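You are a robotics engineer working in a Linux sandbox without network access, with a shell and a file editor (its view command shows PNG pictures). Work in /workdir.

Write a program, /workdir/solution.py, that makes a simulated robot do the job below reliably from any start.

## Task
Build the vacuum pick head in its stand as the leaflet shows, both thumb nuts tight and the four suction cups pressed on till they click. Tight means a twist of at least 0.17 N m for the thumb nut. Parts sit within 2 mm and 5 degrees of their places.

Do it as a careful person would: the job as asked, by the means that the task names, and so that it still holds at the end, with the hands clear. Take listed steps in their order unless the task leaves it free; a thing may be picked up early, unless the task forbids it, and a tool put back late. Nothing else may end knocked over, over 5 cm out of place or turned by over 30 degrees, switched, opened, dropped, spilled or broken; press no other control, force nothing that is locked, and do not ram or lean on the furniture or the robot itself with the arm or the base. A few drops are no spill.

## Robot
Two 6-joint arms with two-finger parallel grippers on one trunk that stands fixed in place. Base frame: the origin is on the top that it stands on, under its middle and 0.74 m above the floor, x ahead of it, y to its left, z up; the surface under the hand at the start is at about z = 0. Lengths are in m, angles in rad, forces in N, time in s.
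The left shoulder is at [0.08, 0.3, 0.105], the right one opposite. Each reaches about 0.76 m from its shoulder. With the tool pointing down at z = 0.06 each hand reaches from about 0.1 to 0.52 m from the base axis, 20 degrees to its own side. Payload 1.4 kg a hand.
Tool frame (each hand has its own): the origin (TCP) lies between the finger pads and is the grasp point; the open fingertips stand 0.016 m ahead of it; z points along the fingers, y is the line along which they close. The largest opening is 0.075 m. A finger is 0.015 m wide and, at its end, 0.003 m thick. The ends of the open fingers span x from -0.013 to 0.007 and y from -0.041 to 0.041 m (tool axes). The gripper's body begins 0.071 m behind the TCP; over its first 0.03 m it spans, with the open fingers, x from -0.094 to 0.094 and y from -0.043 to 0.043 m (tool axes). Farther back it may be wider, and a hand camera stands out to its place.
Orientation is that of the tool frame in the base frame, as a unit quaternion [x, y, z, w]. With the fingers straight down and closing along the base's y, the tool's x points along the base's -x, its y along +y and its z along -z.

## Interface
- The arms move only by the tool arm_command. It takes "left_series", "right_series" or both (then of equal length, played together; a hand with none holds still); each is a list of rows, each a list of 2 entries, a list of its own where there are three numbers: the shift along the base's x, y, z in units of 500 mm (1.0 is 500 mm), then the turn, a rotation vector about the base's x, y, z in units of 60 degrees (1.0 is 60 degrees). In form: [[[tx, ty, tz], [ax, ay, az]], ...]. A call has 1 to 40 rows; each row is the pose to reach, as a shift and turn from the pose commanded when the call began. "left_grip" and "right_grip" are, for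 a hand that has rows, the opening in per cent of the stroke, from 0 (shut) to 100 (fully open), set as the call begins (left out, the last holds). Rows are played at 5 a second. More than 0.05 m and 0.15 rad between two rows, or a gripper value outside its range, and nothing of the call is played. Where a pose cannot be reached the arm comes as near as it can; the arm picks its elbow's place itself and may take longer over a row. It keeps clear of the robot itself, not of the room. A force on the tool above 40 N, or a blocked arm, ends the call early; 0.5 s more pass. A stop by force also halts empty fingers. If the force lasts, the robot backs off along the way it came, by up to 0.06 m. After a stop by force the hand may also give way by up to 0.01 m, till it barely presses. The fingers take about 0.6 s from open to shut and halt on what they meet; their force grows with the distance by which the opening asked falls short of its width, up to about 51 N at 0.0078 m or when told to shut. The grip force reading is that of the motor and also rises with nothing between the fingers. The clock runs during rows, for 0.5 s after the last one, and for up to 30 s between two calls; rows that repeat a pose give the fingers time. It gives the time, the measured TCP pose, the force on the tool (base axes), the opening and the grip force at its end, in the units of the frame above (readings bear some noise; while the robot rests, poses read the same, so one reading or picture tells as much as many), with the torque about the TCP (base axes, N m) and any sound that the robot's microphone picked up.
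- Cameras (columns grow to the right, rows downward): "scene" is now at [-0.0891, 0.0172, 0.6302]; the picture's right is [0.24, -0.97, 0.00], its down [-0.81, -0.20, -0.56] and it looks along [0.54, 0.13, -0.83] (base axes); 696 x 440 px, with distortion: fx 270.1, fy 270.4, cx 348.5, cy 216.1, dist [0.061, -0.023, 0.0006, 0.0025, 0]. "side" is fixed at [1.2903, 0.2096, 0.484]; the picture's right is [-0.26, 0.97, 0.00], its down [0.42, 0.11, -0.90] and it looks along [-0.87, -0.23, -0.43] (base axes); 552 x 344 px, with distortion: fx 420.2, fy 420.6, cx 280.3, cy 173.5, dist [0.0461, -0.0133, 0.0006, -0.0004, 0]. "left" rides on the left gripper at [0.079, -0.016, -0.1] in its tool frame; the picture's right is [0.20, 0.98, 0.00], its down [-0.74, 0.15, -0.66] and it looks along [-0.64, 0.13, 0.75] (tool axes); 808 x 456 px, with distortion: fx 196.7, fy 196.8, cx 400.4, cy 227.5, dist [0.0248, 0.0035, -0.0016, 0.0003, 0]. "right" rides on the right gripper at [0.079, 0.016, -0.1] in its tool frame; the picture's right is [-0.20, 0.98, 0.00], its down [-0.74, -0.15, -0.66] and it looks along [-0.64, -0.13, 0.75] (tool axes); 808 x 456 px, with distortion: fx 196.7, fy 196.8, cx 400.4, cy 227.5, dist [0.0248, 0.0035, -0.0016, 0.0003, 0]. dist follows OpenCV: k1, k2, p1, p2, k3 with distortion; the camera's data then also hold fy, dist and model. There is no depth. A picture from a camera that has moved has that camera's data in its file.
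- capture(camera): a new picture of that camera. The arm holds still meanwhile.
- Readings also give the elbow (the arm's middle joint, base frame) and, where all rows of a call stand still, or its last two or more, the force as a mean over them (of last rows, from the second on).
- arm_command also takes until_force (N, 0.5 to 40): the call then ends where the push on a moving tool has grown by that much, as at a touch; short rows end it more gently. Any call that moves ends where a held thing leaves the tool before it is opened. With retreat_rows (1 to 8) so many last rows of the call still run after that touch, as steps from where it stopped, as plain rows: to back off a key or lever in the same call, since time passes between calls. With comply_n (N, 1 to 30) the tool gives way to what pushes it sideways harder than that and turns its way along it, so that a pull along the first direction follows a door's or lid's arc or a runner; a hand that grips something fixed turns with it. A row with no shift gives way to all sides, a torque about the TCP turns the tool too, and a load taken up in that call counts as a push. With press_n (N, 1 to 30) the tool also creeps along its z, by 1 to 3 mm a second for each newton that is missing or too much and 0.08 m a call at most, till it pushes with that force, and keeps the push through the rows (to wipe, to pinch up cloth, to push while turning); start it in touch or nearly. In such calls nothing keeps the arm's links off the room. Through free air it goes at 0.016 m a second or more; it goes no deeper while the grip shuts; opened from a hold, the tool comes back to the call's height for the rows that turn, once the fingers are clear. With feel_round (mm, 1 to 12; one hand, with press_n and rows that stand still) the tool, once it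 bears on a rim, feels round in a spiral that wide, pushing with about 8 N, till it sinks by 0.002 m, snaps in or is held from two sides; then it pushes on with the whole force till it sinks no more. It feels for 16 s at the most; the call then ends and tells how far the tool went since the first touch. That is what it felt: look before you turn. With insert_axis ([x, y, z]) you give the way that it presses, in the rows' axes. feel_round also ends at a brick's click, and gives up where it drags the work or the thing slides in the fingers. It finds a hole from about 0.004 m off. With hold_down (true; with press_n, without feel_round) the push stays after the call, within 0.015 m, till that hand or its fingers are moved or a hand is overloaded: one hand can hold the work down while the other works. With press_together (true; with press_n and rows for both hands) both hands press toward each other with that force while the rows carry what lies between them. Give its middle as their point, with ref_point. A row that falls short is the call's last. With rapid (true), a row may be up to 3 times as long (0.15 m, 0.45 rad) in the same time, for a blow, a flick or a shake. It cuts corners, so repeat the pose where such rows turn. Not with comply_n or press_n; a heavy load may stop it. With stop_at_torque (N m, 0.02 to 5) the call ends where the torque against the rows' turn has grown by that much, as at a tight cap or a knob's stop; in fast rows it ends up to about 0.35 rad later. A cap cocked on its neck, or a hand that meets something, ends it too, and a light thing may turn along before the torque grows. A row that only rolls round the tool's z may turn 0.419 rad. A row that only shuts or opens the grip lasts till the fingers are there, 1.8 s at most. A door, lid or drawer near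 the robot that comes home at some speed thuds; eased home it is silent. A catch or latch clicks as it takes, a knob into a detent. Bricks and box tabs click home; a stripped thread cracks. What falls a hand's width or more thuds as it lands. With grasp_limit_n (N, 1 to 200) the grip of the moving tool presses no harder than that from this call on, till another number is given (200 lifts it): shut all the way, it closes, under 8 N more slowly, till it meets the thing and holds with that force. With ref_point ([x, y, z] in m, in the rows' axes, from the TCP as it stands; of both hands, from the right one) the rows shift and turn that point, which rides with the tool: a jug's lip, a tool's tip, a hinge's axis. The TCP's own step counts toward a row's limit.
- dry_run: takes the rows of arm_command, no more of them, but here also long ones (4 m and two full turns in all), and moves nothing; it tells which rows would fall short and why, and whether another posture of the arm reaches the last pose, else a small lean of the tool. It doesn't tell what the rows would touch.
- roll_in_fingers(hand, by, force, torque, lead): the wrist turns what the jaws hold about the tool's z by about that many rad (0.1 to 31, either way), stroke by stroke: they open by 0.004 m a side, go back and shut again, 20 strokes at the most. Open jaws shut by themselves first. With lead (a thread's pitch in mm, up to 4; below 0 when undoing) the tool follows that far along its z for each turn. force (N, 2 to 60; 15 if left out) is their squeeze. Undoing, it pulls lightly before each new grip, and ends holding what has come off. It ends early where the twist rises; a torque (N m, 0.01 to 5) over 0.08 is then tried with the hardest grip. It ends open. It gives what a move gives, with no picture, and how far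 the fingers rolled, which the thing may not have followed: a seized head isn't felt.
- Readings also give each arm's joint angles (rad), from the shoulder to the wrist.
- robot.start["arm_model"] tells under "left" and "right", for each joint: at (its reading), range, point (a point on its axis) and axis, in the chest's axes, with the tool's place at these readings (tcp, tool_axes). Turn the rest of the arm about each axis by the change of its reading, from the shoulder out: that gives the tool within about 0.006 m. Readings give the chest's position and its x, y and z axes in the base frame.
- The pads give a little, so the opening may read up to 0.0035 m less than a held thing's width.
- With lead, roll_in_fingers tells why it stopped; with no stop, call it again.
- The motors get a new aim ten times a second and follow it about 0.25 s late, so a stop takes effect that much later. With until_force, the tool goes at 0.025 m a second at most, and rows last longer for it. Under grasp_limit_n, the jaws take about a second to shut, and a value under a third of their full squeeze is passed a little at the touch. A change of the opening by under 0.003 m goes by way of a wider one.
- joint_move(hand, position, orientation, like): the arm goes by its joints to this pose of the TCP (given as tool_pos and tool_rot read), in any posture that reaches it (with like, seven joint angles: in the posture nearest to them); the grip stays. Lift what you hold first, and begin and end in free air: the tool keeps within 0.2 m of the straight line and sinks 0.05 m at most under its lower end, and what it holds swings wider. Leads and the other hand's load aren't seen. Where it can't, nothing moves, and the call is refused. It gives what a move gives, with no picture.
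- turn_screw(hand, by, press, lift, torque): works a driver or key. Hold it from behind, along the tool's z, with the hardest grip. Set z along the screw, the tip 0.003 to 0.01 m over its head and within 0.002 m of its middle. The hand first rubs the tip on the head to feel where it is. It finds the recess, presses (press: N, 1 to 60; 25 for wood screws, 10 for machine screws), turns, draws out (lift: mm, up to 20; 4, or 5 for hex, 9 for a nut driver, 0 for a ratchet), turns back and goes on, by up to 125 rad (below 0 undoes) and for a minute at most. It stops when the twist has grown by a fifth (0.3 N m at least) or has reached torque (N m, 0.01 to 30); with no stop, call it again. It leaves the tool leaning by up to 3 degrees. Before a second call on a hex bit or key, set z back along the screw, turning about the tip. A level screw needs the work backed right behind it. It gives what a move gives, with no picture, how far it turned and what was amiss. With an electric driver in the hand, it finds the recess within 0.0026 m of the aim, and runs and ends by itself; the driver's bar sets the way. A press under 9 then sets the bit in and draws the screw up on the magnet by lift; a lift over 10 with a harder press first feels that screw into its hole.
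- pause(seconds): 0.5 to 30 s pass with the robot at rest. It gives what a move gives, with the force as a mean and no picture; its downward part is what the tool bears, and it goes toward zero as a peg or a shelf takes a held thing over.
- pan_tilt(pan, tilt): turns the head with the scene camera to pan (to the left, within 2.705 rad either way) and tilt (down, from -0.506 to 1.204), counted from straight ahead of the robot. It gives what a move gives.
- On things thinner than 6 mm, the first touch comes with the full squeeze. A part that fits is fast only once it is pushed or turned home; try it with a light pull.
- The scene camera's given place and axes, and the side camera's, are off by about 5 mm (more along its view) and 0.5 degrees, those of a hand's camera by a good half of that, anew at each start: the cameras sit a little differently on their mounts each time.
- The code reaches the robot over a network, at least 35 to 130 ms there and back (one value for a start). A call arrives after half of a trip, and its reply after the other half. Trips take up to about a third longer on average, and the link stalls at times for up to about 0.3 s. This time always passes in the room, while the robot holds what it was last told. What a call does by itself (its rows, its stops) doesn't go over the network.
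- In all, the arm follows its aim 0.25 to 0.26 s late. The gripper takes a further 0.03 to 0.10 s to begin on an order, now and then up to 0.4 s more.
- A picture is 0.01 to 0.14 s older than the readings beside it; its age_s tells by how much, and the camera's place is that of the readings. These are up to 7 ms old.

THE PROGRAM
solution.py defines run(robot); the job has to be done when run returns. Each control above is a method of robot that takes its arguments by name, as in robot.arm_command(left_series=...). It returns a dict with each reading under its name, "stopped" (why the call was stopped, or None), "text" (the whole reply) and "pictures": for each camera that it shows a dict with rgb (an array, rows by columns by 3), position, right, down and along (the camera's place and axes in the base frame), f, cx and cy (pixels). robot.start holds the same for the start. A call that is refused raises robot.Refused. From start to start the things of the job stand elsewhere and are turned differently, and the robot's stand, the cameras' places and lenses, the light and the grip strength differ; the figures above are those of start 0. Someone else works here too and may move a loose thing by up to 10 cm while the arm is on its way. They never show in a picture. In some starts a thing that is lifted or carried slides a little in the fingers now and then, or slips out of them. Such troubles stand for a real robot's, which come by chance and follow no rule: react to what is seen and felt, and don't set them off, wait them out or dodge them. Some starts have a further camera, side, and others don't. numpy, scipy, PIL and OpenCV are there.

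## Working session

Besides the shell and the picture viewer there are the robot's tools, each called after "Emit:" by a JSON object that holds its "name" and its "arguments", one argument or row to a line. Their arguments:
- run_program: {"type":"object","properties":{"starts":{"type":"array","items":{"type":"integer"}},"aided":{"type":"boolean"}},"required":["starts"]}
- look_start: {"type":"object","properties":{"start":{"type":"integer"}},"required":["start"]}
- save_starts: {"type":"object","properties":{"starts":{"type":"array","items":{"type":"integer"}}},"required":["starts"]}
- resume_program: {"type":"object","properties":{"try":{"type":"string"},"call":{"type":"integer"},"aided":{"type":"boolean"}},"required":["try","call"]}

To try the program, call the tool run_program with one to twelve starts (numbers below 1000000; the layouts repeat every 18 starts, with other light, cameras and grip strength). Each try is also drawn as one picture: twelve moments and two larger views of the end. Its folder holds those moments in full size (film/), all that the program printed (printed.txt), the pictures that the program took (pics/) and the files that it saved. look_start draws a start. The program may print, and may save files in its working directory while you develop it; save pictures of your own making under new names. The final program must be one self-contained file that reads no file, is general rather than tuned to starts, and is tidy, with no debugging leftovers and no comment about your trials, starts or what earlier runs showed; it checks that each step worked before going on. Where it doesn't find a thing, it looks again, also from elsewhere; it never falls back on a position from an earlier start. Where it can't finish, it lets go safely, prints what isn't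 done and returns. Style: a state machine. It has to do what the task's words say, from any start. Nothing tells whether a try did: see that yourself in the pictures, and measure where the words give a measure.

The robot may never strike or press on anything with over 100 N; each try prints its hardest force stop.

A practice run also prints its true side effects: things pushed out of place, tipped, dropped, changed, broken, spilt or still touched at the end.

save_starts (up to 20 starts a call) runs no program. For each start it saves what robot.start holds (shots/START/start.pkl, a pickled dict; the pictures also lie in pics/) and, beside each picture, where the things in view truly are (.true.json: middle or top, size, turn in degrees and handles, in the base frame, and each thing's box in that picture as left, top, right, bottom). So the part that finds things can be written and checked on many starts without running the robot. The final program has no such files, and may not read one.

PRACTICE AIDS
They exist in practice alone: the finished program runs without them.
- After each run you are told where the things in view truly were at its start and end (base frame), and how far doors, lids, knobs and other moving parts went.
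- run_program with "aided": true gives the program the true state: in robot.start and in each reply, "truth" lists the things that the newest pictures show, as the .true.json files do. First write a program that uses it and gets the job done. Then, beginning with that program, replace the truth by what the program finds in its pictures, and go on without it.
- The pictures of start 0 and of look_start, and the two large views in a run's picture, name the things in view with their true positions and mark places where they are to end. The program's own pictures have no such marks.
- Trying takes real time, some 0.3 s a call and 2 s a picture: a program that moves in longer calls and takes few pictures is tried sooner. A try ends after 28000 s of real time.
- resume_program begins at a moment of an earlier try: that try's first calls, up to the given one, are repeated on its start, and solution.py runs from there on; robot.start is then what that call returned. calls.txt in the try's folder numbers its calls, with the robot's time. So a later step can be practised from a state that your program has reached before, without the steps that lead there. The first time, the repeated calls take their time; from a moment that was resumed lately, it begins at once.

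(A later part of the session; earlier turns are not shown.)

```bash
cd /workdir/dev && cat p_survey.py p_fit.py; cat dev_tail.py | head -150
```

```text
# ---------------------------------------------------------------- finding things in the head camera's picture

CELL = 0.004
SURE = 1.35         # of a find, out of 2
GRID_X, GRID_Y = np.arange(-0.2, 1.05, CELL), np.arange(-0.7, 0.85, CELL)


def patch(x0, x1, y0, y1):
    return np.mgrid[x0:x1 + 0.1:2.0, y0:y1 + 0.1:2.0].reshape(2, -1).T


def frame(length, width):
    points = patch(-length, length, -width, width)
    return points[(np.abs(points) > (length - 5, width - 5)).any(1)]


def spots(places, length, width):
    return np.vstack([patch(x - length, x + length, -width, width) for x in places])


def look_of(kind, loads):
    """Points (mm) of a thing that bears these loads, their height, the colour expected there and its weight."""
    stored = [local[0, 3] / MM for _, local in loads] or STORED
    return {
        "leaflet": [(patch(-200, 200, -88, -78), 27, "pale", 1), (patch(-200, 200, -32, -22), 133, "pale", 1),
                    (patch(-200, 200, 24, 34), 243, "pale", 1), (patch(-200, 200, -125, -108), 0, "pale", -1.5),
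                    (patch(-200, 200, 50, 60), 290, "pale", -1), (spots((-230, 230), 8, 6) + (0, -60), 70, "pale", -1)],
        "stand": [(spots((-91, 91), 16, 22), 50, "dark", 2), (patch(-30, 30, -20, 20), 8, "dark", -0.5),
                  (frame(131, 41), 8, "green", -1), (frame(148, 58), 0, "green", 1)],
        "plate rest": [(on_load(frame(100, 13), loads), 21, "orange", 2), (on_load(frame(114, 27), loads), 21, "orange", -1)],
        "board": [(spots(stored, 5, 5), 25, "blue", 2), (frame(97, 17), 10, "pale", 1), (frame(114, 34), 0, "green", 1),
                  (spots((-50, 0, 50), 3, 3), 25, "blue", -0.5)],
        "block": [(frame(97, 17), 20, "pale", 2), (frame(118, 38), 10, "green", 1.5), (spots(STORED, 5, 5), 35, "blue", -0.7)],
        "bar rest": [(on_load(frame(100, 15), loads), 56, colour, weight) for colour, weight in (("green", -1), ("dark", -0.5), ("orange", -0.5))]
        + [(frame(82, 27), 15, "green", -1), (frame(125, 50), 30, "green", 1.5)],
        "nut": [(frame(9, 9), 12, "brass", 1), (frame(9, 9), 12, "green", -1.5), (frame(25, 25), 6, "ground", 1.5)],
    }[kind]


def on_load(points, loads):
    return points @ loads[0][1][:2, :2].T + loads[0][1][:2, 3] / MM if loads else points


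def colour_maps(view):
    """How much each pixel is (1) or isn't (-1) of each colour; 0 where the view is blind."""
    red, green, blue = np.log(cv2.GaussianBlur(view.rgb, (0, 0), 0.6) + 8).transpose(2, 0, 1)
    warm, cold = red - green, blue - green
    free = np.isinf(view.clear)
    table = (warm < -0.12) & (cold < 0.03) & free
    if table.sum() < 100:
        table = free
    light = (red + green + blue) / 3
    light = light - np.median(light[table])
    off_table = warm - 0.55 * np.median(warm[table])
    levels = {"green": np.minimum(-off_table, 0.12 - cold) / 0.05, "orange": np.minimum(off_table - 0.25, warm - cold - 0.2) / 0.1,
              "blue": np.minimum(cold - 0.33, -warm + 0.05) / 0.1,
              "brass": np.minimum(np.maximum(warm - cold - 0.15, red - 5.4), off_table) / 0.08,
              "dark": np.minimum(-light - 0.2, 0.3 - cold) / 0.15,
              "pale": np.minimum(np.minimum(light + 0.1, off_table), 0.3 - np.abs(warm - cold)) / 0.08}
    levels["ground"] = np.maximum(levels["green"], np.minimum(-light, 0.12 - np.abs(warm - cold)) / 0.06)
    return {name: np.where(free, np.clip(level, -1, 1), 0).astype(np.float32) for name, level in levels.items()}


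class Overview:
    """A picture of the table, laid flat at whatever height is asked for.

    camera_of(x) gives the camera's pose, which depends on the errors in the given slots of the belief."""

    def __init__(self, view, camera_of, slots, x):
        self.view, self.camera_of, self.slots, self.camera = view, camera_of, slots, camera_of(x)
        self.colours, self.pixels = colour_maps(view), {}

    def flat(self, colour, height):
        if height not in self.pixels:
            x, y = np.meshgrid(GRID_X, GRID_Y, indexing="ij")
            points = apply(inverse(self.camera), np.stack([x, y, np.full(x.shape, height * MM)], -1))
            self.pixels[height] = np.where(points[..., 2:] > 0.05, self.view.project(points), -9).astype(np.float32)
        return cv2.remap(self.colours[colour], self.pixels[height], None, cv2.INTER_LINEAR)

    def candidates(self, kind, loads, near):
        """The three places (score, x, y, yaw) that look most like this thing, anywhere or near a pose."""
        probes = look_of(kind, loads)
        maps = [self.flat(colour, height) for _, height, colour, _ in probes]
        size = int(max(np.linalg.norm(points, axis=1).max() for points, *_ in probes) * MM / CELL) + 2
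        yaws = np.arange(0, 360 if kind == "leaflet" else 180, 6) * DEG if near is None else yaw_of(near) + np.arange(-84, 90, 6) * DEG
        best, best_yaw = np.full(maps[0].shape, -9.0), np.zeros(maps[0].shape)
        for yaw in yaws[:1] if kind == "nut" else yaws:
            score = 0
            for (points, _, _, weight), image in zip(probes, maps):
                kernel = np.zeros((2 * size + 1,) * 2, np.float32)
                cells = (points @ rot_z(yaw)[:2, :2].T * MM / CELL).round().astype(int) + size
                np.add.at(kernel, tuple(cells.T), weight / len(cells))
                score = score + cv2.filter2D(image, -1, kernel, borderType=cv2.BORDER_CONSTANT)
            best_yaw[score > best] = yaw
            best = np.maximum(best, score)
        if near is not None:
            best[np.hypot(GRID_X[:, None] - near[0, 3], GRID_Y - near[1, 3]) > 0.2] = -9
        for _ in range(3):
            i, j = np.unravel_index(best.argmax(), best.shape)
            yield best[i, j] / sum(abs(p[3]) for p in probes), GRID_X[i], GRID_Y[j], best_yaw[i, j]
            cv2.circle(best, (int(j), int(i)), 6 if kind == "nut" else 15, -9, -1)

    def find(self, kind, loads, near=None):
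        """How sure it is, by its colours and its outline, that the thing stands at the likeliest pose, and that pose."""
        items, back, found = [(kind, pose()), *loads], inverse(self.camera), []
        spread = (0.015, 0.015, 0.06) if kind == "leaflet" else (0.006, 0.006, 0.05 * (kind != "nut"))
        for score, *guess in self.candidates(kind, loads, near):
            fit = Fit(self.view, [SHAPES[k] for k, _ in items], lambda v: [back @ flat_pose(*v) @ T for _, T in items],
                      np.array(guess), np.diag(np.square(spread)))
            support = fit.support()[0]
            found.append((score + (0.3 + 0.4 * support if kind == "nut" else support), flat_pose(*fit.x)))
        return max(found, key=lambda item: item[0])

    def slopes(self, T, x):
        """How the pose of a thing that was found at T goes with the errors of the camera's pose."""
        own, slopes = inverse(self.camera) @ T, np.zeros((6, len(self.slots)))
        for k, slot in enumerate(self.slots):
            camera = self.camera_of(x + 1e-4 * (np.arange(len(x)) == slot))
            seen = camera @ own
            sight = seen[:3, 3] - camera[:3, 3]
            slopes[:3, k] = apply(inverse(T), seen[:3, 3] - sight * (seen[2, 3] - T[2, 3]) / sight[2]) * 1e4
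            slopes[5, k] = wrap(yaw_of(seen) - yaw_of(T)) * 1e4
        return slopes

    def cover(self, shape, T):
        """Takes a thing that has been found out of the search for the others."""
        for lo, hi in shape.boxes + [((x - r, y - r, z0), (x + r, y + r, z1)) for x, y, z0, z1, r in shape.cylinders]:
            corners = apply(inverse(self.camera) @ T, list(product(*zip(lo, hi))))
            if corners[:, 2].min() > 0.02:
                self.view.hide(corners)
        for image in self.colours.values():
            image[np.isfinite(self.view.clear)] = 0
# ---------------------------------------------------------------- fitting shapes to pictures

class Outline:
    """The visible edge points of some shapes in a view, and how they move with the unknowns.

    poses_of(x) gives the pose of every shape in the camera's frame. Only the shapes
    listed in `used` give points; all of them can hide points."""

    def __init__(self, view, shapes, poses_of, x, used, groups):
        self.view, self.poses_of = view, poses_of
        poses = poses_of(x)
        back = [inverse(T) for T in poses]
        own, ahead, owner = [np.zeros((0, 3))], [np.zeros((0, 3))], [np.zeros(0, int)]
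        for k in used:
            points, tangents, facing = shapes[k].outline(back[k][:3, 3])
            keep = facing & view.shows(apply(poses[k], points))
            own.append(points[keep])
            ahead.append(points[keep] + tangents[keep] * shapes[k].spacing)
            owner.append(np.full(keep.sum(), k))
        self.own, self.owner = np.vstack(own), np.concatenate(owner)
        seen = self.in_camera(poses)
        step = view.project(self.in_camera(poses, np.vstack(ahead))) - view.project(seen)
        length = np.linalg.norm(step, axis=1)
        keep = length > 0.15
        group = np.asarray(groups)[self.owner]
        for k, shape in enumerate(shapes):
            grow = np.where(group == groups[k], -0.5 * MM, 1.2 * MM)
            for amount in np.unique(grow):
                some = keep & (grow == amount)
                keep[some] = ~shape.hides(back[k][:3, 3], apply(back[k], seen[some]), amount)
        self.own, self.owner = self.own[keep], self.owner[keep]
        self.normals = step[keep][:, ::-1] * (1, -1) / length[keep, None]
        self.share = np.minimum(length[keep] / 3, 1)

    def in_camera(self, poses, points=None):
        T = np.asarray(poses)[self.owner]
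        return np.einsum("nij,nj->ni", T[:, :3, :3], self.own if points is None else points) + T[:, :3, 3]

    def pixels(self, x):
        return self.view.project(self.in_camera(self.poses_of(x)))

    def slopes(self, x, basis):
        """Pixel shift of each point per unit of each column of the basis."""
        at = self.pixels(x)
        return np.stack([(self.pixels(x + 1e-4 * b) - at) * 1e4 for b in basis.T], -1)


def search_outline(outline, x, basis, rng):
    """Coarse search for the mix of the basis' columns that lays the outline on the picture's edges."""
    view = outline.view
    some = rng.choice(len(outline.own), 260, p=outline.share / outline.share.sum())
    at, slopes = outline.pixels(x)[some], outline.slopes(x, basis)[some]
    layer = (np.arctan2(outline.normals[some, 1], outline.normals[some, 0]) * 8 / np.pi).round().astype(np.int32) % 8
    _, spread, modes = np.linalg.svd(slopes.reshape(-1, slopes.shape[2]) / np.sqrt(len(some)), full_matrices=False)
    modes, spread = modes[spread > 0.3], spread[spread > 0.3]
    if not len(modes):
        return np.zeros(basis.shape[1])
    at, slopes = (at / 2 + 0.25).astype(np.float32), (slopes @ modes.T / 2).astype(np.float32)
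    best = np.zeros((1, len(modes)))
    stages = [(5.0, np.inf, 5000), (3.0, 4.0, 2500), (3.0, 2.0, 2000), (1.5, 1.5, 2000), (1.5, 0.7, 1500)]
    if spread[0] < 5:
        stages = [(3.0, np.inf, 1500)] + stages[3:]
    for blur, pixels, count in stages:
        jitter = rng.standard_normal((count, len(modes))) * np.minimum(1.2, pixels / spread)
        tries = np.vstack([best, best[rng.integers(len(best), size=count)] + jitter])
        maps = view.edge_maps(blur)
        u, v = (np.clip(at[:, k] + tries.astype(np.float32) @ slopes[:, k].T, 0, maps.shape[2 - k] - 1).astype(np.int32) for k in (0, 1))
        score = maps.take((layer * maps.shape[1] + v) * maps.shape[2] + u).mean(1)
        score = score / max(score.max(), 1e-6) - 0.006 * (tries ** 2).sum(1)
        best = tries[np.argsort(-score)[:40 if blur > 2 else 15]]
    return best[0] @ modes


class Fit:
    """Fits unknowns x, with a prior mean and covariance, so that shapes lie on a view's edges.

    `active` lists the unknowns that the poses depend on; the others follow by their correlation."""

    def __init__(self, view, shapes, poses_of, mean, cov, used=None, groups=None, active=None):
        used = range(len(shapes)) if used is None else used
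        groups = [0] * len(shapes) if groups is None else groups
        active = np.arange(len(mean)) if active is None else active
        size, axes = np.linalg.eigh(cov[np.ix_(active, active)])
        full = cov[:, active] @ axes[:, size > 1e-10] / np.sqrt(size[size > 1e-10])
        self.x, self.cov = np.array(mean, float), cov
        self.surprise = 0.0  # dev
        self.owner, self.share, self.found = np.zeros(0, int), np.zeros(0), np.zeros(0, bool)
        outline = Outline(view, shapes, poses_of, self.x, used, groups)
        if len(outline.own) < 6:
            return
        slopes = outline.slopes(self.x, full)
        _, spread, modes = np.linalg.svd(slopes.reshape(-1, full.shape[1]), full_matrices=False)
        basis = full @ modes[spread > 0.05].T
        if not basis.shape[1]:
            basis = full @ modes[:1].T
        mix = search_outline(outline, self.x, basis, np.random.default_rng(0))
        information = np.eye(len(mix))
        for reach in (4.0, 2.5, 1.5):
            self.x = mean + basis @ mix
            outline = Outline(view, shapes, poses_of, self.x, used, groups)
            if len(outline.own) < 6:
                return
            offsets, strengths = view.edges_across(outline.pixels(self.x), outline.normals, reach + 0.5)
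            clear = strengths ** 2 / (strengths ** 2 + 30) * np.sqrt(strengths / (strengths.max(1, keepdims=True) + 1e-6))
            slopes = np.einsum("nk,nkj->nj", outline.normals, outline.slopes(self.x, basis))
            start, rows = mix.copy(), np.arange(len(offsets))
            for width in reach * np.array([1, 0.85, 0.7, 0.6, 0.6]):
                gaps = offsets - (slopes @ (mix - start))[:, None]
                weights = clear * np.maximum(1 - (gaps / (1.5 * width)) ** 2, 0) ** 2
                pick = weights.argmax(1)
                gaps, weights = gaps[rows, pick], weights[rows, pick] * outline.share / 0.7 ** 2
                information = np.eye(len(mix)) + (slopes.T * weights) @ slopes
                mix = mix + np.linalg.solve(information, slopes.T @ (weights * gaps) - mix)
        self.x = mean + basis @ mix
        self.cov = cov - basis @ (np.eye(len(mix)) - np.linalg.inv(information)) @ basis.T
        self.surprise, self.outline = norm(mix), outline  # dev
        self.owner, self.share = outline.owner, outline.share
        self.found = (np.abs(gaps) < 1.0) & (strengths[rows, pick] > 3.5)

    def support(self, shapes=None):
        """The share of these shapes' visible outline that lies on edges, and how many points that is."""
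        some = np.ones(len(self.owner), bool) if shapes is None else np.isin(self.owner, shapes)
        found = self.share[some & self.found].sum()
        return found / max(self.share[some].sum(), 1e-6), found



# ================= development only =================
import sys as _sys, time as _time, pickle as _pickle, traceback as _tb
_sys.path.insert(0, '/workdir/dev')
import ckpt as _ck
np.set_printoptions(precision=3, suppress=True, linewidth=220)
def _f(v, k=1000, n=1): return '[' + ' '.join(f'{x*k:.{n}f}' for x in np.ravel(v)) + ']'
class _Robot:
    def __init__(s, r, n): s.r, s.start, s.Refused, s.n, s.truth, s.t, s.log = r, r.start, r.Refused, n, None, 0, []
    def __getattr__(s, name):
        def f(**k):
            rep = getattr(s.r, name)(**k); s.n += 1
            s.truth = rep.get('truth', s.truth); s.t = rep.get('time', s.t)
            s.log.append((s.n, name, k, {a: b for a, b in rep.items() if a not in ('pictures', 'truth', 'arm_model')}))
            extra = [l for l in rep['text'].split('\n') if not l.startswith(('left_', 'right_', 'time', 'chest', 'head', 'truth', 'Picture', 'picture', 'ok', 'OK', 'stops so far')) and 'joints allow' not in l and l.strip()]
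            if name != 'capture' and (rep['stopped'] or extra): print(f'  #{s.n} {name} !!', rep['stopped'], str(extra)[:400])
            return rep
        return f
_send = Hand.send
def send(self, aims, width=None, **o):
    q0 = self.q.copy(); ok = _send(self, aims, width, **o); r = self.world.robot
    print(f'  #{r.n} t{r.t:.0f} {self.side[0]} n{len(aims)} p{_f(self.pose()[:3,3])} dq{_f(self.q-q0,n=0)} lag{_f(self.aim-self.q,n=0)} F{_f(self.force,1,0)} w{self.width*1000:.1f}' + (f' {({k:v for k,v in o.items() if "series" not in k})}' if o else ''))
    return ok
Hand.send = send
_move = Hand.move
def move(self, T, *a, **o):
    ok = _move(self, T, *a, **o); d = difference(self.pose(), T)
    print(f'      miss{_f(d[:3])} {_f(d[3:],1/DEG)}'); return ok
Hand.move = move
_nudge = Hand.nudge
def nudge(self, T, points, *a, **o):
    b = self.miss(T, points); ok = _nudge(self, T, points, *a, **o)
    print(f'      nudge{_f(b)} -> {_f(self.miss(T, points))} {_f(difference(self.pose(), T)[3:],1/DEG)}'); return ok
Hand.nudge = nudge
_NAMES = {'bar': 'vacuum bar', 'plate': 'keeper plate', 'stem': 'cup stem', 'cup': 'suction cup', 'nut': 'thumb nut', 'block': 'stem block', 'board': 'peg board'}
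_MID = {'bar': 11, 'plate': 4, 'stem': 15.5, 'cup': 11, 'nut': 8, 'block': 10, 'board': 8}
def _truth(world, t):
    T = world.robot.truth; T = T['things'] if isinstance(T, dict) else T
    if not T or t.kind not in _NAMES: return ''
    c = apply(t.pose(), (0, 0, _MID[t.kind] * MM)); m = [x for x in T if x['name'] == _NAMES[t.kind]]
    if not m: return ''
    x = min(m, key=lambda x: norm(x['centre'] - c))
    return f" true{_f(x['centre'],n=0)} yaw{x['yaw']} tilt{x['tilt']} err{_f(c-x['centre'])}"
_look = World.look
def look(self, hand, thing, *a, **k):
    p0 = hand.pose(); t0 = _time.process_time(); ok = _look(self, hand, thing, *a, **k); s = self.sight; d = difference(hand.pose(), p0); fit = s.fit; n = self.robot.n
    sup = ' '.join(f'{t.kind[:2]}{s.support(t):.1f}' for i, t in enumerate(s.things) if fit.share[fit.owner == i].sum() > 12 and norm(t.pose()[:3,3]-hand.pose()[:3,3]) < .13)
    print(f'  #{n} LOOK {hand.side[0]} {ok} sup{fit.support()[0]:.2f} z{fit.surprise:.1f} jump{_f(d[:3])}{_f(d[3:],1/DEG)} {sup} cpu{_time.process_time()-t0:.1f}')
    t = thing or hand.held
    if t is not None:
        print(f'      {"held" if t is hand.held else "sees"} {t.kind} s{s.support(t):.2f} at{_f(t.pose()[:3,3])} up{_f(t.pose()[:2,2],1/DEG)} yaw{yaw_of(t.pose())/DEG:.1f} x{_f(self.belief.x[t.slot])}' + _truth(self, t))
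    if _OVERLAY and len(fit.owner):
        im = cv2.resize(s.view.rgb, None, fx=2, fy=2, interpolation=cv2.INTER_CUBIC).clip(0, 255).astype(np.uint8)
        for uv, f in zip(fit.outline.pixels(fit.x), fit.found):
            cv2.circle(im, tuple((((uv + .5) * 2 - .5) * 16).round().astype(int).tolist()), 11, (0, 255, 0) if f else (255, 0, 0), -1, cv2.LINE_AA, 4)
        cv2.imwrite(f'ov{n:04d}.jpg', im[:700, 300:1316][::-1, ::-1, ::-1], [cv2.IMWRITE_JPEG_QUALITY, 88])
    return ok
World.look = look
def run(robot):
    r = _Robot(robot, _RESUME[1] if _RESUME else 0); _ck.G.update(globals()); _ck.G['_robot'] = r; t0 = _time.time()
    r.truth = robot.start.get('truth')
    if _RESUME: job, state = _ck.load(_RESUME[0])
    else: job, state = Job(r), 'prepare'
    try:
        if _HOOK: state = _HOOK(job, state)
        while state and state != _STOP:
            print(f'=== {state} #{r.n} t{r.t:.0f} real{_time.time()-t0:.0f}'); _ck.save((job, state), f'ck{r.n:04d}.pkl')
            state = job.step(state) if hasattr(job, 'step') else getattr(job, state)()
        print(f'=== END {state} #{r.n} t{r.t:.0f} real{_time.time()-t0:.0f}'); _ck.save((job, state), f'ck{r.n:04d}.pkl')
    except Exception: print(_tb.format_exc())
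    for h in job.world.hands.values(): print(' ', h.side, 'foot', _f(job.world.belief.x[h.foot_slot]), 'off', _f(job.world.belief.x[h.offset_slot]), 'lag', _f(h.lag.state.T, n=0))
    _pickle.dump(r.log, open('log.pkl', 'wb'))
```

```bash
cd /workdir && ls runs | tail -40; df -h /workdir | tail -1; nproc; for n in 250 254 248; do echo == $n; cat runs/030*start$n/printed.txt | head -30; done
```

```text
027_start205
027_start206
027_start207
027_start208
027_start209
027_start210
027_start212
027_start214
028_start216
028_start218
028_start219
028_start220
028_start221
028_start223
028_start225
028_start226
028_start227
028_start232
029_start234
029_start235
029_start236
029_start237
029_start238
029_start239
029_start241
029_start242
029_start243
029_start244
029_start245
030_start246
030_start247
030_start248
030_start249
030_start250
030_start251
030_start252
030_start253
030_start254
030_start255
030_start256
/dev/vda        252G  4.5G   77G   6% /
2
== 250
bring: the cup isn't where it was thought to be
release: the cup isn't where it was thought to be
approach: the cup isn't where it was thought to be
approach: the cup isn't where it was thought to be
approach: the cup isn't where it was thought to be
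approach: the cup isn't where it was thought to be
approach: the cup isn't where it was thought to be
approach: the cup isn't where it was thought to be
approach: the cup isn't where it was thought to be
approach: the cup isn't where it was thought to be
Not done: 2 cup to fit
== 254
release: the nut isn't where it was thought to be
approach: the nut isn't where it was thought to be
approach: the nut isn't where it was thought to be
approach: the nut isn't where it was thought to be
approach: the nut isn't where it was thought to be
bring: the nut isn't where it was thought to be
release: the nut isn't where it was thought to be
approach: the nut isn't where it was thought to be
approach: the nut isn't where it was thought to be
approach: the nut isn't where it was thought to be
Not done: 1 nut to fit, 4 cup to fit, 2 nut to tighten
== 248
bring: the nut isn't where it was thought to be
```

```bash
cd /workdir/dev && ls; ls ../runs/029_start244 | head -5; ls ../runs/029_start244 | grep -v -e '^ov' -e '^ck'; grep -h -o "heard[^]]*" ../runs/029_start2*/trace.txt | sort | uniq -c; for r in 234 236; do awk '/^===/{s=$2} /snap/{print s}' ../runs/029_start$r/trace.txt; done; cat build.py st.sh
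```

```text
D.json
__pycache__
armerr.py
ba.py
ba0.pkl
ba1.pkl
ba2.py
base0.py
base1.py
bound.pkl
build.py
campos.py
ckpt.py
dev_tail.py
dims.py
ed.py
fake.py
fing.py
fing2.py
h_cal.py
h_dry.py
h_dry2.py
h_grip.py
h_nut.py
h_press.py
h_prof.py
h_step.py
lib.py
mock.py
models.py
mon.py
old
ortho.py
ov.py
p_arm.py
p_fit.py
p_geom.py
p_grasp.py
p_hand.py
p_head.py
p_job.py
p_plan.py
p_shape.py
p_survey.py
p_things.py
p_view.py
p_world.py
parts.txt
replay.py
sl.sh
st.sh
t_13.py
t_a.py
t_block.py
t_c.py
t_cal.py
t_cal2.py
t_depth.py
t_dry.py
t_dry2.py
t_far.py
t_far2.py
t_far3.py
t_far4.py
t_far5.py
t_far6.py
t_far7.py
t_free.py
t_ins.py
t_nutcol.py
t_oring.py
t_over.py
t_plan.py
t_prof.py
t_push.py
t_reach.py
t_rel.py
t_self.py
t_self10.py
t_self2.py
t_self3.py
t_self4.py
t_self5.py
t_self6.py
t_self7.py
t_self8.py
t_self9.py
t_slide2.py
t_slide3.py
t_slides.py
t_step.py
t_step2.py
t_step3.py
t_stroke.py
t_survey.py
t_survey2.py
t_tight.py
t_tr.py
t_wall.py
t_way.py
t_way2.py
tr.sh
unused.py
util.py
calls.txt
ck0000.pkl
ck0008.pkl
ck0010.pkl
ck0012.pkl
calls.txt
film.png
log.pkl
printed.txt
solution.py
trace.txt
     40 heard: snap'
insert
insert
insert
insert
insert
insert
insert
insert
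import sys,re,glob
a=dict(x.split('=') for x in sys.argv[1:] if '=' in x)
src=open('/workdir/dev/p_head.py').read() if glob.glob('/workdir/dev/p_head.py') else ''
for p in open('/workdir/dev/parts.txt').read().split(): src+=open(f'/workdir/dev/{p}.py').read().strip('\n')+'\n\n\n'
src=src.rstrip('\n')+'\n'
if 'final' in sys.argv: src=''.join(l for l in src.splitlines(True) if not l.rstrip().endswith('# dev'))
if 'final' not in sys.argv:
    res=None
    if 'ck' in a:
        run,n=a['ck'].split(':');res=(glob.glob(f'/workdir/runs/{run}*/ck{int(n):04d}.pkl')[0],int(n));print(res)
    src+=f"\n_RESUME={res!r}\n_STOP={a.get('stop')!r}\n_OVERLAY={a.get('ov','1')=='1'}\n_HOOK=None\n"
    tail=open('/workdir/dev/dev_tail.py').read()
    if 'quiet' not in a or a['quiet']=='1':
        tail+='''
_out=open('trace.txt','w');_print=print
def print(*a,**k):
    _print(*a,file=_out,flush=True)
    if not str(a[0]).startswith(' ') and not str(a[0]).startswith(('=== ','carry','seated','strokes','nut at')) or str(a[0]).startswith('=== END'): _print(*a)
'''
    src+=tail
    if 'hook' in a: src+='\n'+open('/workdir/dev/'+a['hook']).read()+'\n_HOOK=hook\n'
open('/workdir/solution.py','w').write(src);compile(src,'solution.py','exec');print(len(src.split('\n')),'lines')
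#!/bin/bash
# st.sh RUN FROMCALL NLINES [width]
grep -v "miss\[" /workdir/runs/$1*/trace.txt | sed 's/dq\[[^]]*\] //; s/ x\[[^]]*\]//; s/ cpu.*//; s/; the commanded pose.*//; s/approached as far as the arm can//; s/{.grasp_limit_n.: \([0-9]*\)}/g\1/; s/ real[0-9]*//' | awk -v n=$2 -v m=$3 '$0 ~ "#"n" " && !s {s=NR} s && NR<s+m' | cut -c1-${4:-150}
```

```bash
cd /workdir/dev && grep -n "===" ../runs/029_start244/trace.txt | sed -n '40,62p'; ./st.sh 029_start244 357 48 | cut -c1-230
```

```text
442:=== choose #200 t348 real813
444:=== approach #200 t348 real814
458:=== take #207 t358 real829
467:=== bring #212 t364 real845
478:=== insert #218 t376 real871
532:=== release #241 t419 real966
541:=== choose #246 t425 real978
543:=== approach #246 t425 real981
557:=== take #253 t439 real998
565:=== bring #257 t443 real1008
573:=== insert #261 t452 real1024
591:=== release #268 t459 real1041
600:=== choose #273 t464 real1054
601:=== reach_nut #273 t464 real1054
610:=== screw #277 t470 real1064
711:=== leave_nut #341 t722 real1525
719:=== choose #345 t729 real1539
721:=== approach #345 t729 real1551
737:=== take #353 t754 real1578
743:=== recover #356 t758 real1587
744:=== miss #357 t759 real1588
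748:=== withdraw #360 t760 real1595
752:=== survey #363 t766 real1598
=== miss #357 t759
  #358 t760 l n2 p[371.9 204.8 45.3] lag[2 -2 -1 -6 -0 1] F[1 -1 -0] w36.2 g200
  #359 LOOK l False sup0.79 z2.8 jump[1.0 -0.4 0.5][-0.0 -0.1 -0.0] nu0.5
      sees nut s0.53 at[376.6 204.3 0.0] up[0.0 0.0] yaw-0.8 true[380 212 11] yaw-113.0 tilt48 err[-3.4 -7.7 -3.0]
=== withdraw #360 t760
  #361 t762 l n1 p[371.9 204.7 45.3] lag[2 -2 -1 -6 -0 1] F[1 -0 0] w36.2
  #362 t763 l n2 p[371.9 204.7 45.3] lag[2 -2 -1 -6 -0 1] F[1 -1 0] w36.2 g200
  #363 t766 l n8 p[370.8 205.1 84.1] lag[-3 -10 -19 15 -10 -6] F[1 0 -4] w36.2
=== survey #363 t766
  #364 t773 l n34 p[-3.5 609.2 201.2] lag[-9 20 -27 17 -6 -8] F[2 -5 -5] w36.2
  board 1.85 [0.232 0.03 ] 6
  nut 1.58 [0.381 0.208] 0
=== choose #365 t773
carry nut left 4.42 [0. 0. 6.] 50 1.0 True Carry 4.4
=== approach #365 t773
  #366 t789 l n30 p[377.0 214.2 84.4] lag[5 -8 8 -10 -13 -7] F[6 1 1] w36.2
  #367 LOOK l False sup0.83 z3.0 jump[1.1 -0.5 0.6][-0.0 -0.1 -0.1] nu0.4
      sees nut s0.42 at[381.4 208.0 0.0] up[0.0 0.0] yaw0.0 true[380 212 11] yaw-113.0 tilt48 err[1.4 -4.0 -3.0]
approach: the nut isn't where it was thought to be
=== recover #367 t789
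=== withdraw #367 t789
  #368 t791 l n1 p[376.9 213.7 84.4] lag[5 -5 4 -9 -9 -5] F[3 2 1] w36.2
  #369 t792 l n2 p[376.8 213.6 84.4] lag[4 -5 4 -9 -9 -5] F[3 1 2] w36.2 g200
  #370 t794 l n8 p[375.6 213.6 122.4] lag[5 -7 -26 22 -8 -4] F[-1 1 -4] w36.2
=== survey #370 t794
  #371 t802 l n31 p[-3.2 609.0 201.4] lag[-5 19 -25 16 9 14] F[2 -5 -5] w36.2
  board 1.85 [0.232 0.03 ] 6
  nut 1.59 [0.381 0.208] 0
=== choose #372 t802
carry nut left 4.43 [0. 0. 6.] 50 1.0 True Carry 4.4
=== approach #372 t802
  #373 t817 l n38 p[375.8 204.9 84.2] lag[10 -13 14 -12 18 16] F[5 -2 1] w36.2
  #374 LOOK l True sup0.79 z3.9 jump[1.1 -0.9 -0.7][-0.4 0.0 0.0] nu0.6
      sees nut s0.62 at[390.6 210.4 -0.0] up[0.0 0.0] yaw-0.1 true[380 212 11] yaw-113.0 tilt48 err[10.6 -1.6 -3.0]
  #375 t820 l n6 p[383.1 209.1 40.6] lag[-3 15 7 -8 13 -6] F[-1 -2 2] w36.2
  #376 LOOK l False sup0.76 z2.7 jump[0.9 -0.3 0.3][0.0 -0.1 -0.1] nu0.6
      sees nut s0.57 at[390.6 210.4 -0.0] up[0.0 0.0] yaw-0.1 true[380 212 11] yaw-113.0 tilt48 err[10.6 -1.6 -3.0]
approach: the nut isn't where it was thought to be
=== recover #376 t820
=== withdraw #376 t820
  #377 t822 l n1 p[383.0 209.4 40.0] lag[-3 12 6 -8 13 -6] F[-1 -1 3] w36.2
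  #378 t823 l n2 p[382.9 209.4 39.9] lag[-3 12 6 -9 13 -6] F[-1 -0 2] w36.2 g200
  #379 t825 l n7 p[382.0 210.1 79.9] lag[-3 -9 -19 15 -5 -8] F[-0 -0 -2] w36.2
=== survey #379 t825
  #380 t834 l n38 p[-2.1 610.9 200.9] lag[-8 12 -18 12 -12 -10] F[2 -5 -5] w36.2
  board 1.86 [0.232 0.03 ] 6
  nut 1.56 [0.383 0.208] 0
=== choose #381 t834
```

```bash
cd /workdir/dev && cat p_plan.py | sed -n 1,131p; grep -n "def small_pose" -A4 p_geom.py; grep -n "def tilt_of\|def yaw_of\|def heading_of\|def tool_axes" -A4 p_geom.py; cat ed.py
```

```text
# ---------------------------------------------------------------- clearances and ways

PARKED = {"left": np.array([-1.75, 0, 1.5, 1.3, np.pi / 2, 0]), "right": np.array([0, -0.7, 2.0, 1.3, np.pi / 2, 0])}
LOOKOUTS = [np.array([yaw, -0.35, 1.7, 1.48, np.pi / 2, 0]) for yaw in (0.1, 0.9)]
WALL_BEHIND_STAND = 0.515
WIDE_GAPS, NARROW_GAPS = (0.025, 0.025, 0.05, 0.035), (0.012, 0.012, 0.03, 0.02)


class Room:
    """What one hand has to keep clear of, with the other arm where it is or else parked."""

    def __init__(self, hand, but=(), parked=False):
        world = hand.world
        self.hand, other = hand, world.other(hand)
        self.solids = world.solids(but)
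        self.fixed = np.vstack([MAST_BALLS, *arm_balls(other.side, PARKED[other.side] if parked else other.q, other.width)])
        self.foot, self.offsets = hand.errors(None)
        self.wall = None
        if world.one("leaflet") and world.one("stand"):
            stand = world.one("stand").pose()
            back = stand[:3, 1] * np.sign(stand[:3, 1] @ (world.one("leaflet").pose() - stand)[:3, 3])
            self.wall = np.r_[back, 1], back @ stand[:3, 3] + WALL_BEHIND_STAND

    def gaps_to_things(self, balls):
        gaps = balls[:, 2] - balls[:, 3]
        if self.wall:
            gaps = np.minimum(gaps, self.wall[1] - balls @ self.wall[0])
        for shape, back, size in self.solids:
            own = moved_balls(back, balls)
            near = np.linalg.norm(own[:, :3], axis=1) - own[:, 3] < size + 0.05
            if near.any():
                gaps[near] = np.minimum(gaps[near], shape.gaps(own[near]) - (0.025 if size > 0.2 else 0))
        return gaps

    def gaps(self, q, width, load=None, sway=0.0):
        """At these readings, the clearance of the fingertips and of the rest from the things and from the robot, and the freedom.

        The gripper may sway by the given angle about its fingertips."""
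        upper, fore, gripper = (moved_balls(self.foot, b) for b in arm_balls(self.hand.side, q + self.offsets, width))
        gripper[:, 3] += sway * np.linalg.norm(gripper[:, :3] - gripper[:2, :3].mean(0), axis=1)
        if load is not None:
            gripper = np.vstack([gripper, moved_balls(self.hand.pose_at(q), load)])
        moving = np.vstack([gripper, fore, upper[5:]])
        gaps = self.gaps_to_things(moving)
        own = min(gap_between(gripper, upper), gap_between(moving, self.fixed))
        return np.array([gaps[:FINGERTIP_BALLS].min(), gaps[FINGERTIP_BALLS:].min(), own, freedom(self.hand.side, q)])

    def risk(self, q, width, sway=0.0):
        """A cost for how narrow things are at these readings."""
        tips, rest, own, free = self.gaps(q, width, sway=sway)
        if min(tips, rest, free) < 0.0005 or own < 0.008:
            return np.inf
        return 0.002 / (tips + 0.001) + 0.008 / (rest + 0.003) + 4 * np.exp(-own / 0.015) + 4 * np.exp(-free / 0.009)

    def way(self, start, goal, width, load=None):
        """Readings to pass on the way between two postures, or None."""
        ends = np.array([self.gaps(q, width, load) - 0.002 for q in (start, goal)])
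        points = np.array([self.hand.pose_at(q)[:3, 3] for q in (start, goal)])
        rng = np.random.default_rng(1)

        def free(a, b, wanted):
            count = int(np.abs((b - a) * (1, 1, 1, 0.5, 0.4, 0.3)).max() / 0.02) + 2
            for q in rng.permutation(np.linspace(a, b, count)):
                away = np.maximum(np.linalg.norm(self.hand.pose_at(q)[:3, 3] - points, axis=1) - 0.01, 0)
                needed = np.minimum(wanted, (ends + np.outer(away, (0.25, 0.25, 0.1, 0.1))).min(0))
                if (self.gaps(q, width, load) < needed).any():
                    return False
            return True

        def raised(q, angle):
            return np.clip(q + angle * np.array([0, -1, 0, 0.3, 0, 0]), LOW + 0.05, HIGH - 0.05)

        def lifted(q, height):
            above = self.hand.joints_to(shifted(self.hand.pose_at(q), height * UP), 0.03)
            return raised(q, 2.5 * height) if above is None else above

        def way_out(q):
            """Short moves that lead from a narrow place into the open."""
            stops = [q]
            while len(stops) < 6 and (self.gaps(stops[-1], width, load) < WIDE_GAPS).any():
                tries = [raised(stops[-1] + rng.normal(0, 0.08, 6), rng.uniform(0, 0.25)) for _ in range(60)]
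                tries.sort(key=lambda q: -(self.gaps(q, width, load) / WIDE_GAPS).min())
                stops.append(next((q for q in tries if free(stops[-1], q, NARROW_GAPS)), stops[-1]))
            return stops

        def routes(a, b):
            yield []
            for size, (up, unit) in product((1, 2, 4), ((lifted, 0.03), (raised, 0.13))):
                yield [up(a, size * unit), up(b, size * unit)]
            for _ in range(100):
                middle = raised(a + rng.uniform(0, 1, 6) * (b - a) + rng.normal(0, 0.25, 6), rng.uniform(0.1, 0.8))
                yield [lifted(a, rng.uniform(0, 0.1)), middle, lifted(b, rng.uniform(0, 0.1))]
            yield [np.r_[q[0], PARKED["right"][1:]] for q in (a, b)]

        for wanted, roundabout in ((WIDE_GAPS, False), (NARROW_GAPS, False), (NARROW_GAPS, True), (NARROW_GAPS, True)):
            first, last = (way_out(q) if roundabout else [q] for q in (start, goal))
            for route in routes(first[-1], last[-1]):
                stops = [first[-1], *route, last[-1]]
                if all(free(a, b, wanted) for a, b in zip(stops, stops[1:])):
                    return first[1:] + route + last[::-1]
        return None


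def travel(hand, goal, width=None, pace=0.11):
    """Takes the hand, with what it holds, to these readings by a free way."""
    if goal is None:
        raise Trouble("a pose is out of reach")
    if not hand.aim_known:
        hand.take_command()
    hand.bound_for = goal
    stops = Room(hand).way(hand.q, goal, max(hand.width, width or 0), hand.load())
    if stops is None:
        raise Trouble("no free way")
    stops = np.array([hand.q, *stops])
    along = np.r_[0, np.cumsum(np.abs(np.diff(stops, axis=0) * (1.3, 1.3, 1.3, 0.9, 0.9, 0.9)).max(1) + 1e-9)]
    share = np.linspace(0, 1, int(1.25 * along[-1] / pace) + 3)[1:]
    eased = share - 0.15 * np.sin(2 * np.pi * share) * (np.abs(share - 0.5) / 0.5) ** 0.5 / 1.6
    path = np.column_stack([np.interp(eased * along[-1], along, column) for column in stops.T])
    hand.follow(list(path), hold=3, width=width)


def fold(hand, goal):
    """Takes the arm straight to a posture that is drawn in and high."""
    hand.follow(list(np.linspace(hand.q, goal, int(np.abs(goal - hand.q).max() / 0.1) + 2)[1:]), hold=3)


def park(hand):
    if np.abs(hand.q - PARKED[hand.side]).max() > 0.2:
        travel(hand, PARKED[hand.side])

53:def small_pose(twist):
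54-    """Pose of a shift (first three numbers) and a rotation vector (last three)."""
55-    return pose(rot_of(twist[3:]), twist[:3])
56-
57-
80:def yaw_of(T):
81-    return np.arctan2(T[1, 0], T[0, 0])
82-
83-
84:def tilt_of(T):
85-    return np.arccos(np.clip(T[2, 2], -1, 1))
86-
87-
88-def wrap(angle, period=2 * np.pi):
def sub(f,a,b,n=1):
    s=open(f).read();assert s.count(a)>=1,(f,a);assert n==0 or s.count(a)==n,(f,a,s.count(a));open(f,'w').write(s.replace(a,b))
def between(f,a,b,new):
    s=open(f).read();assert s.count(a)==1,(f,a,s.count(a));i=s.index(a);j=s.index(b,i+1) if b else len(s);open(f,'w').write(s[:i]+new+s[j:])
```

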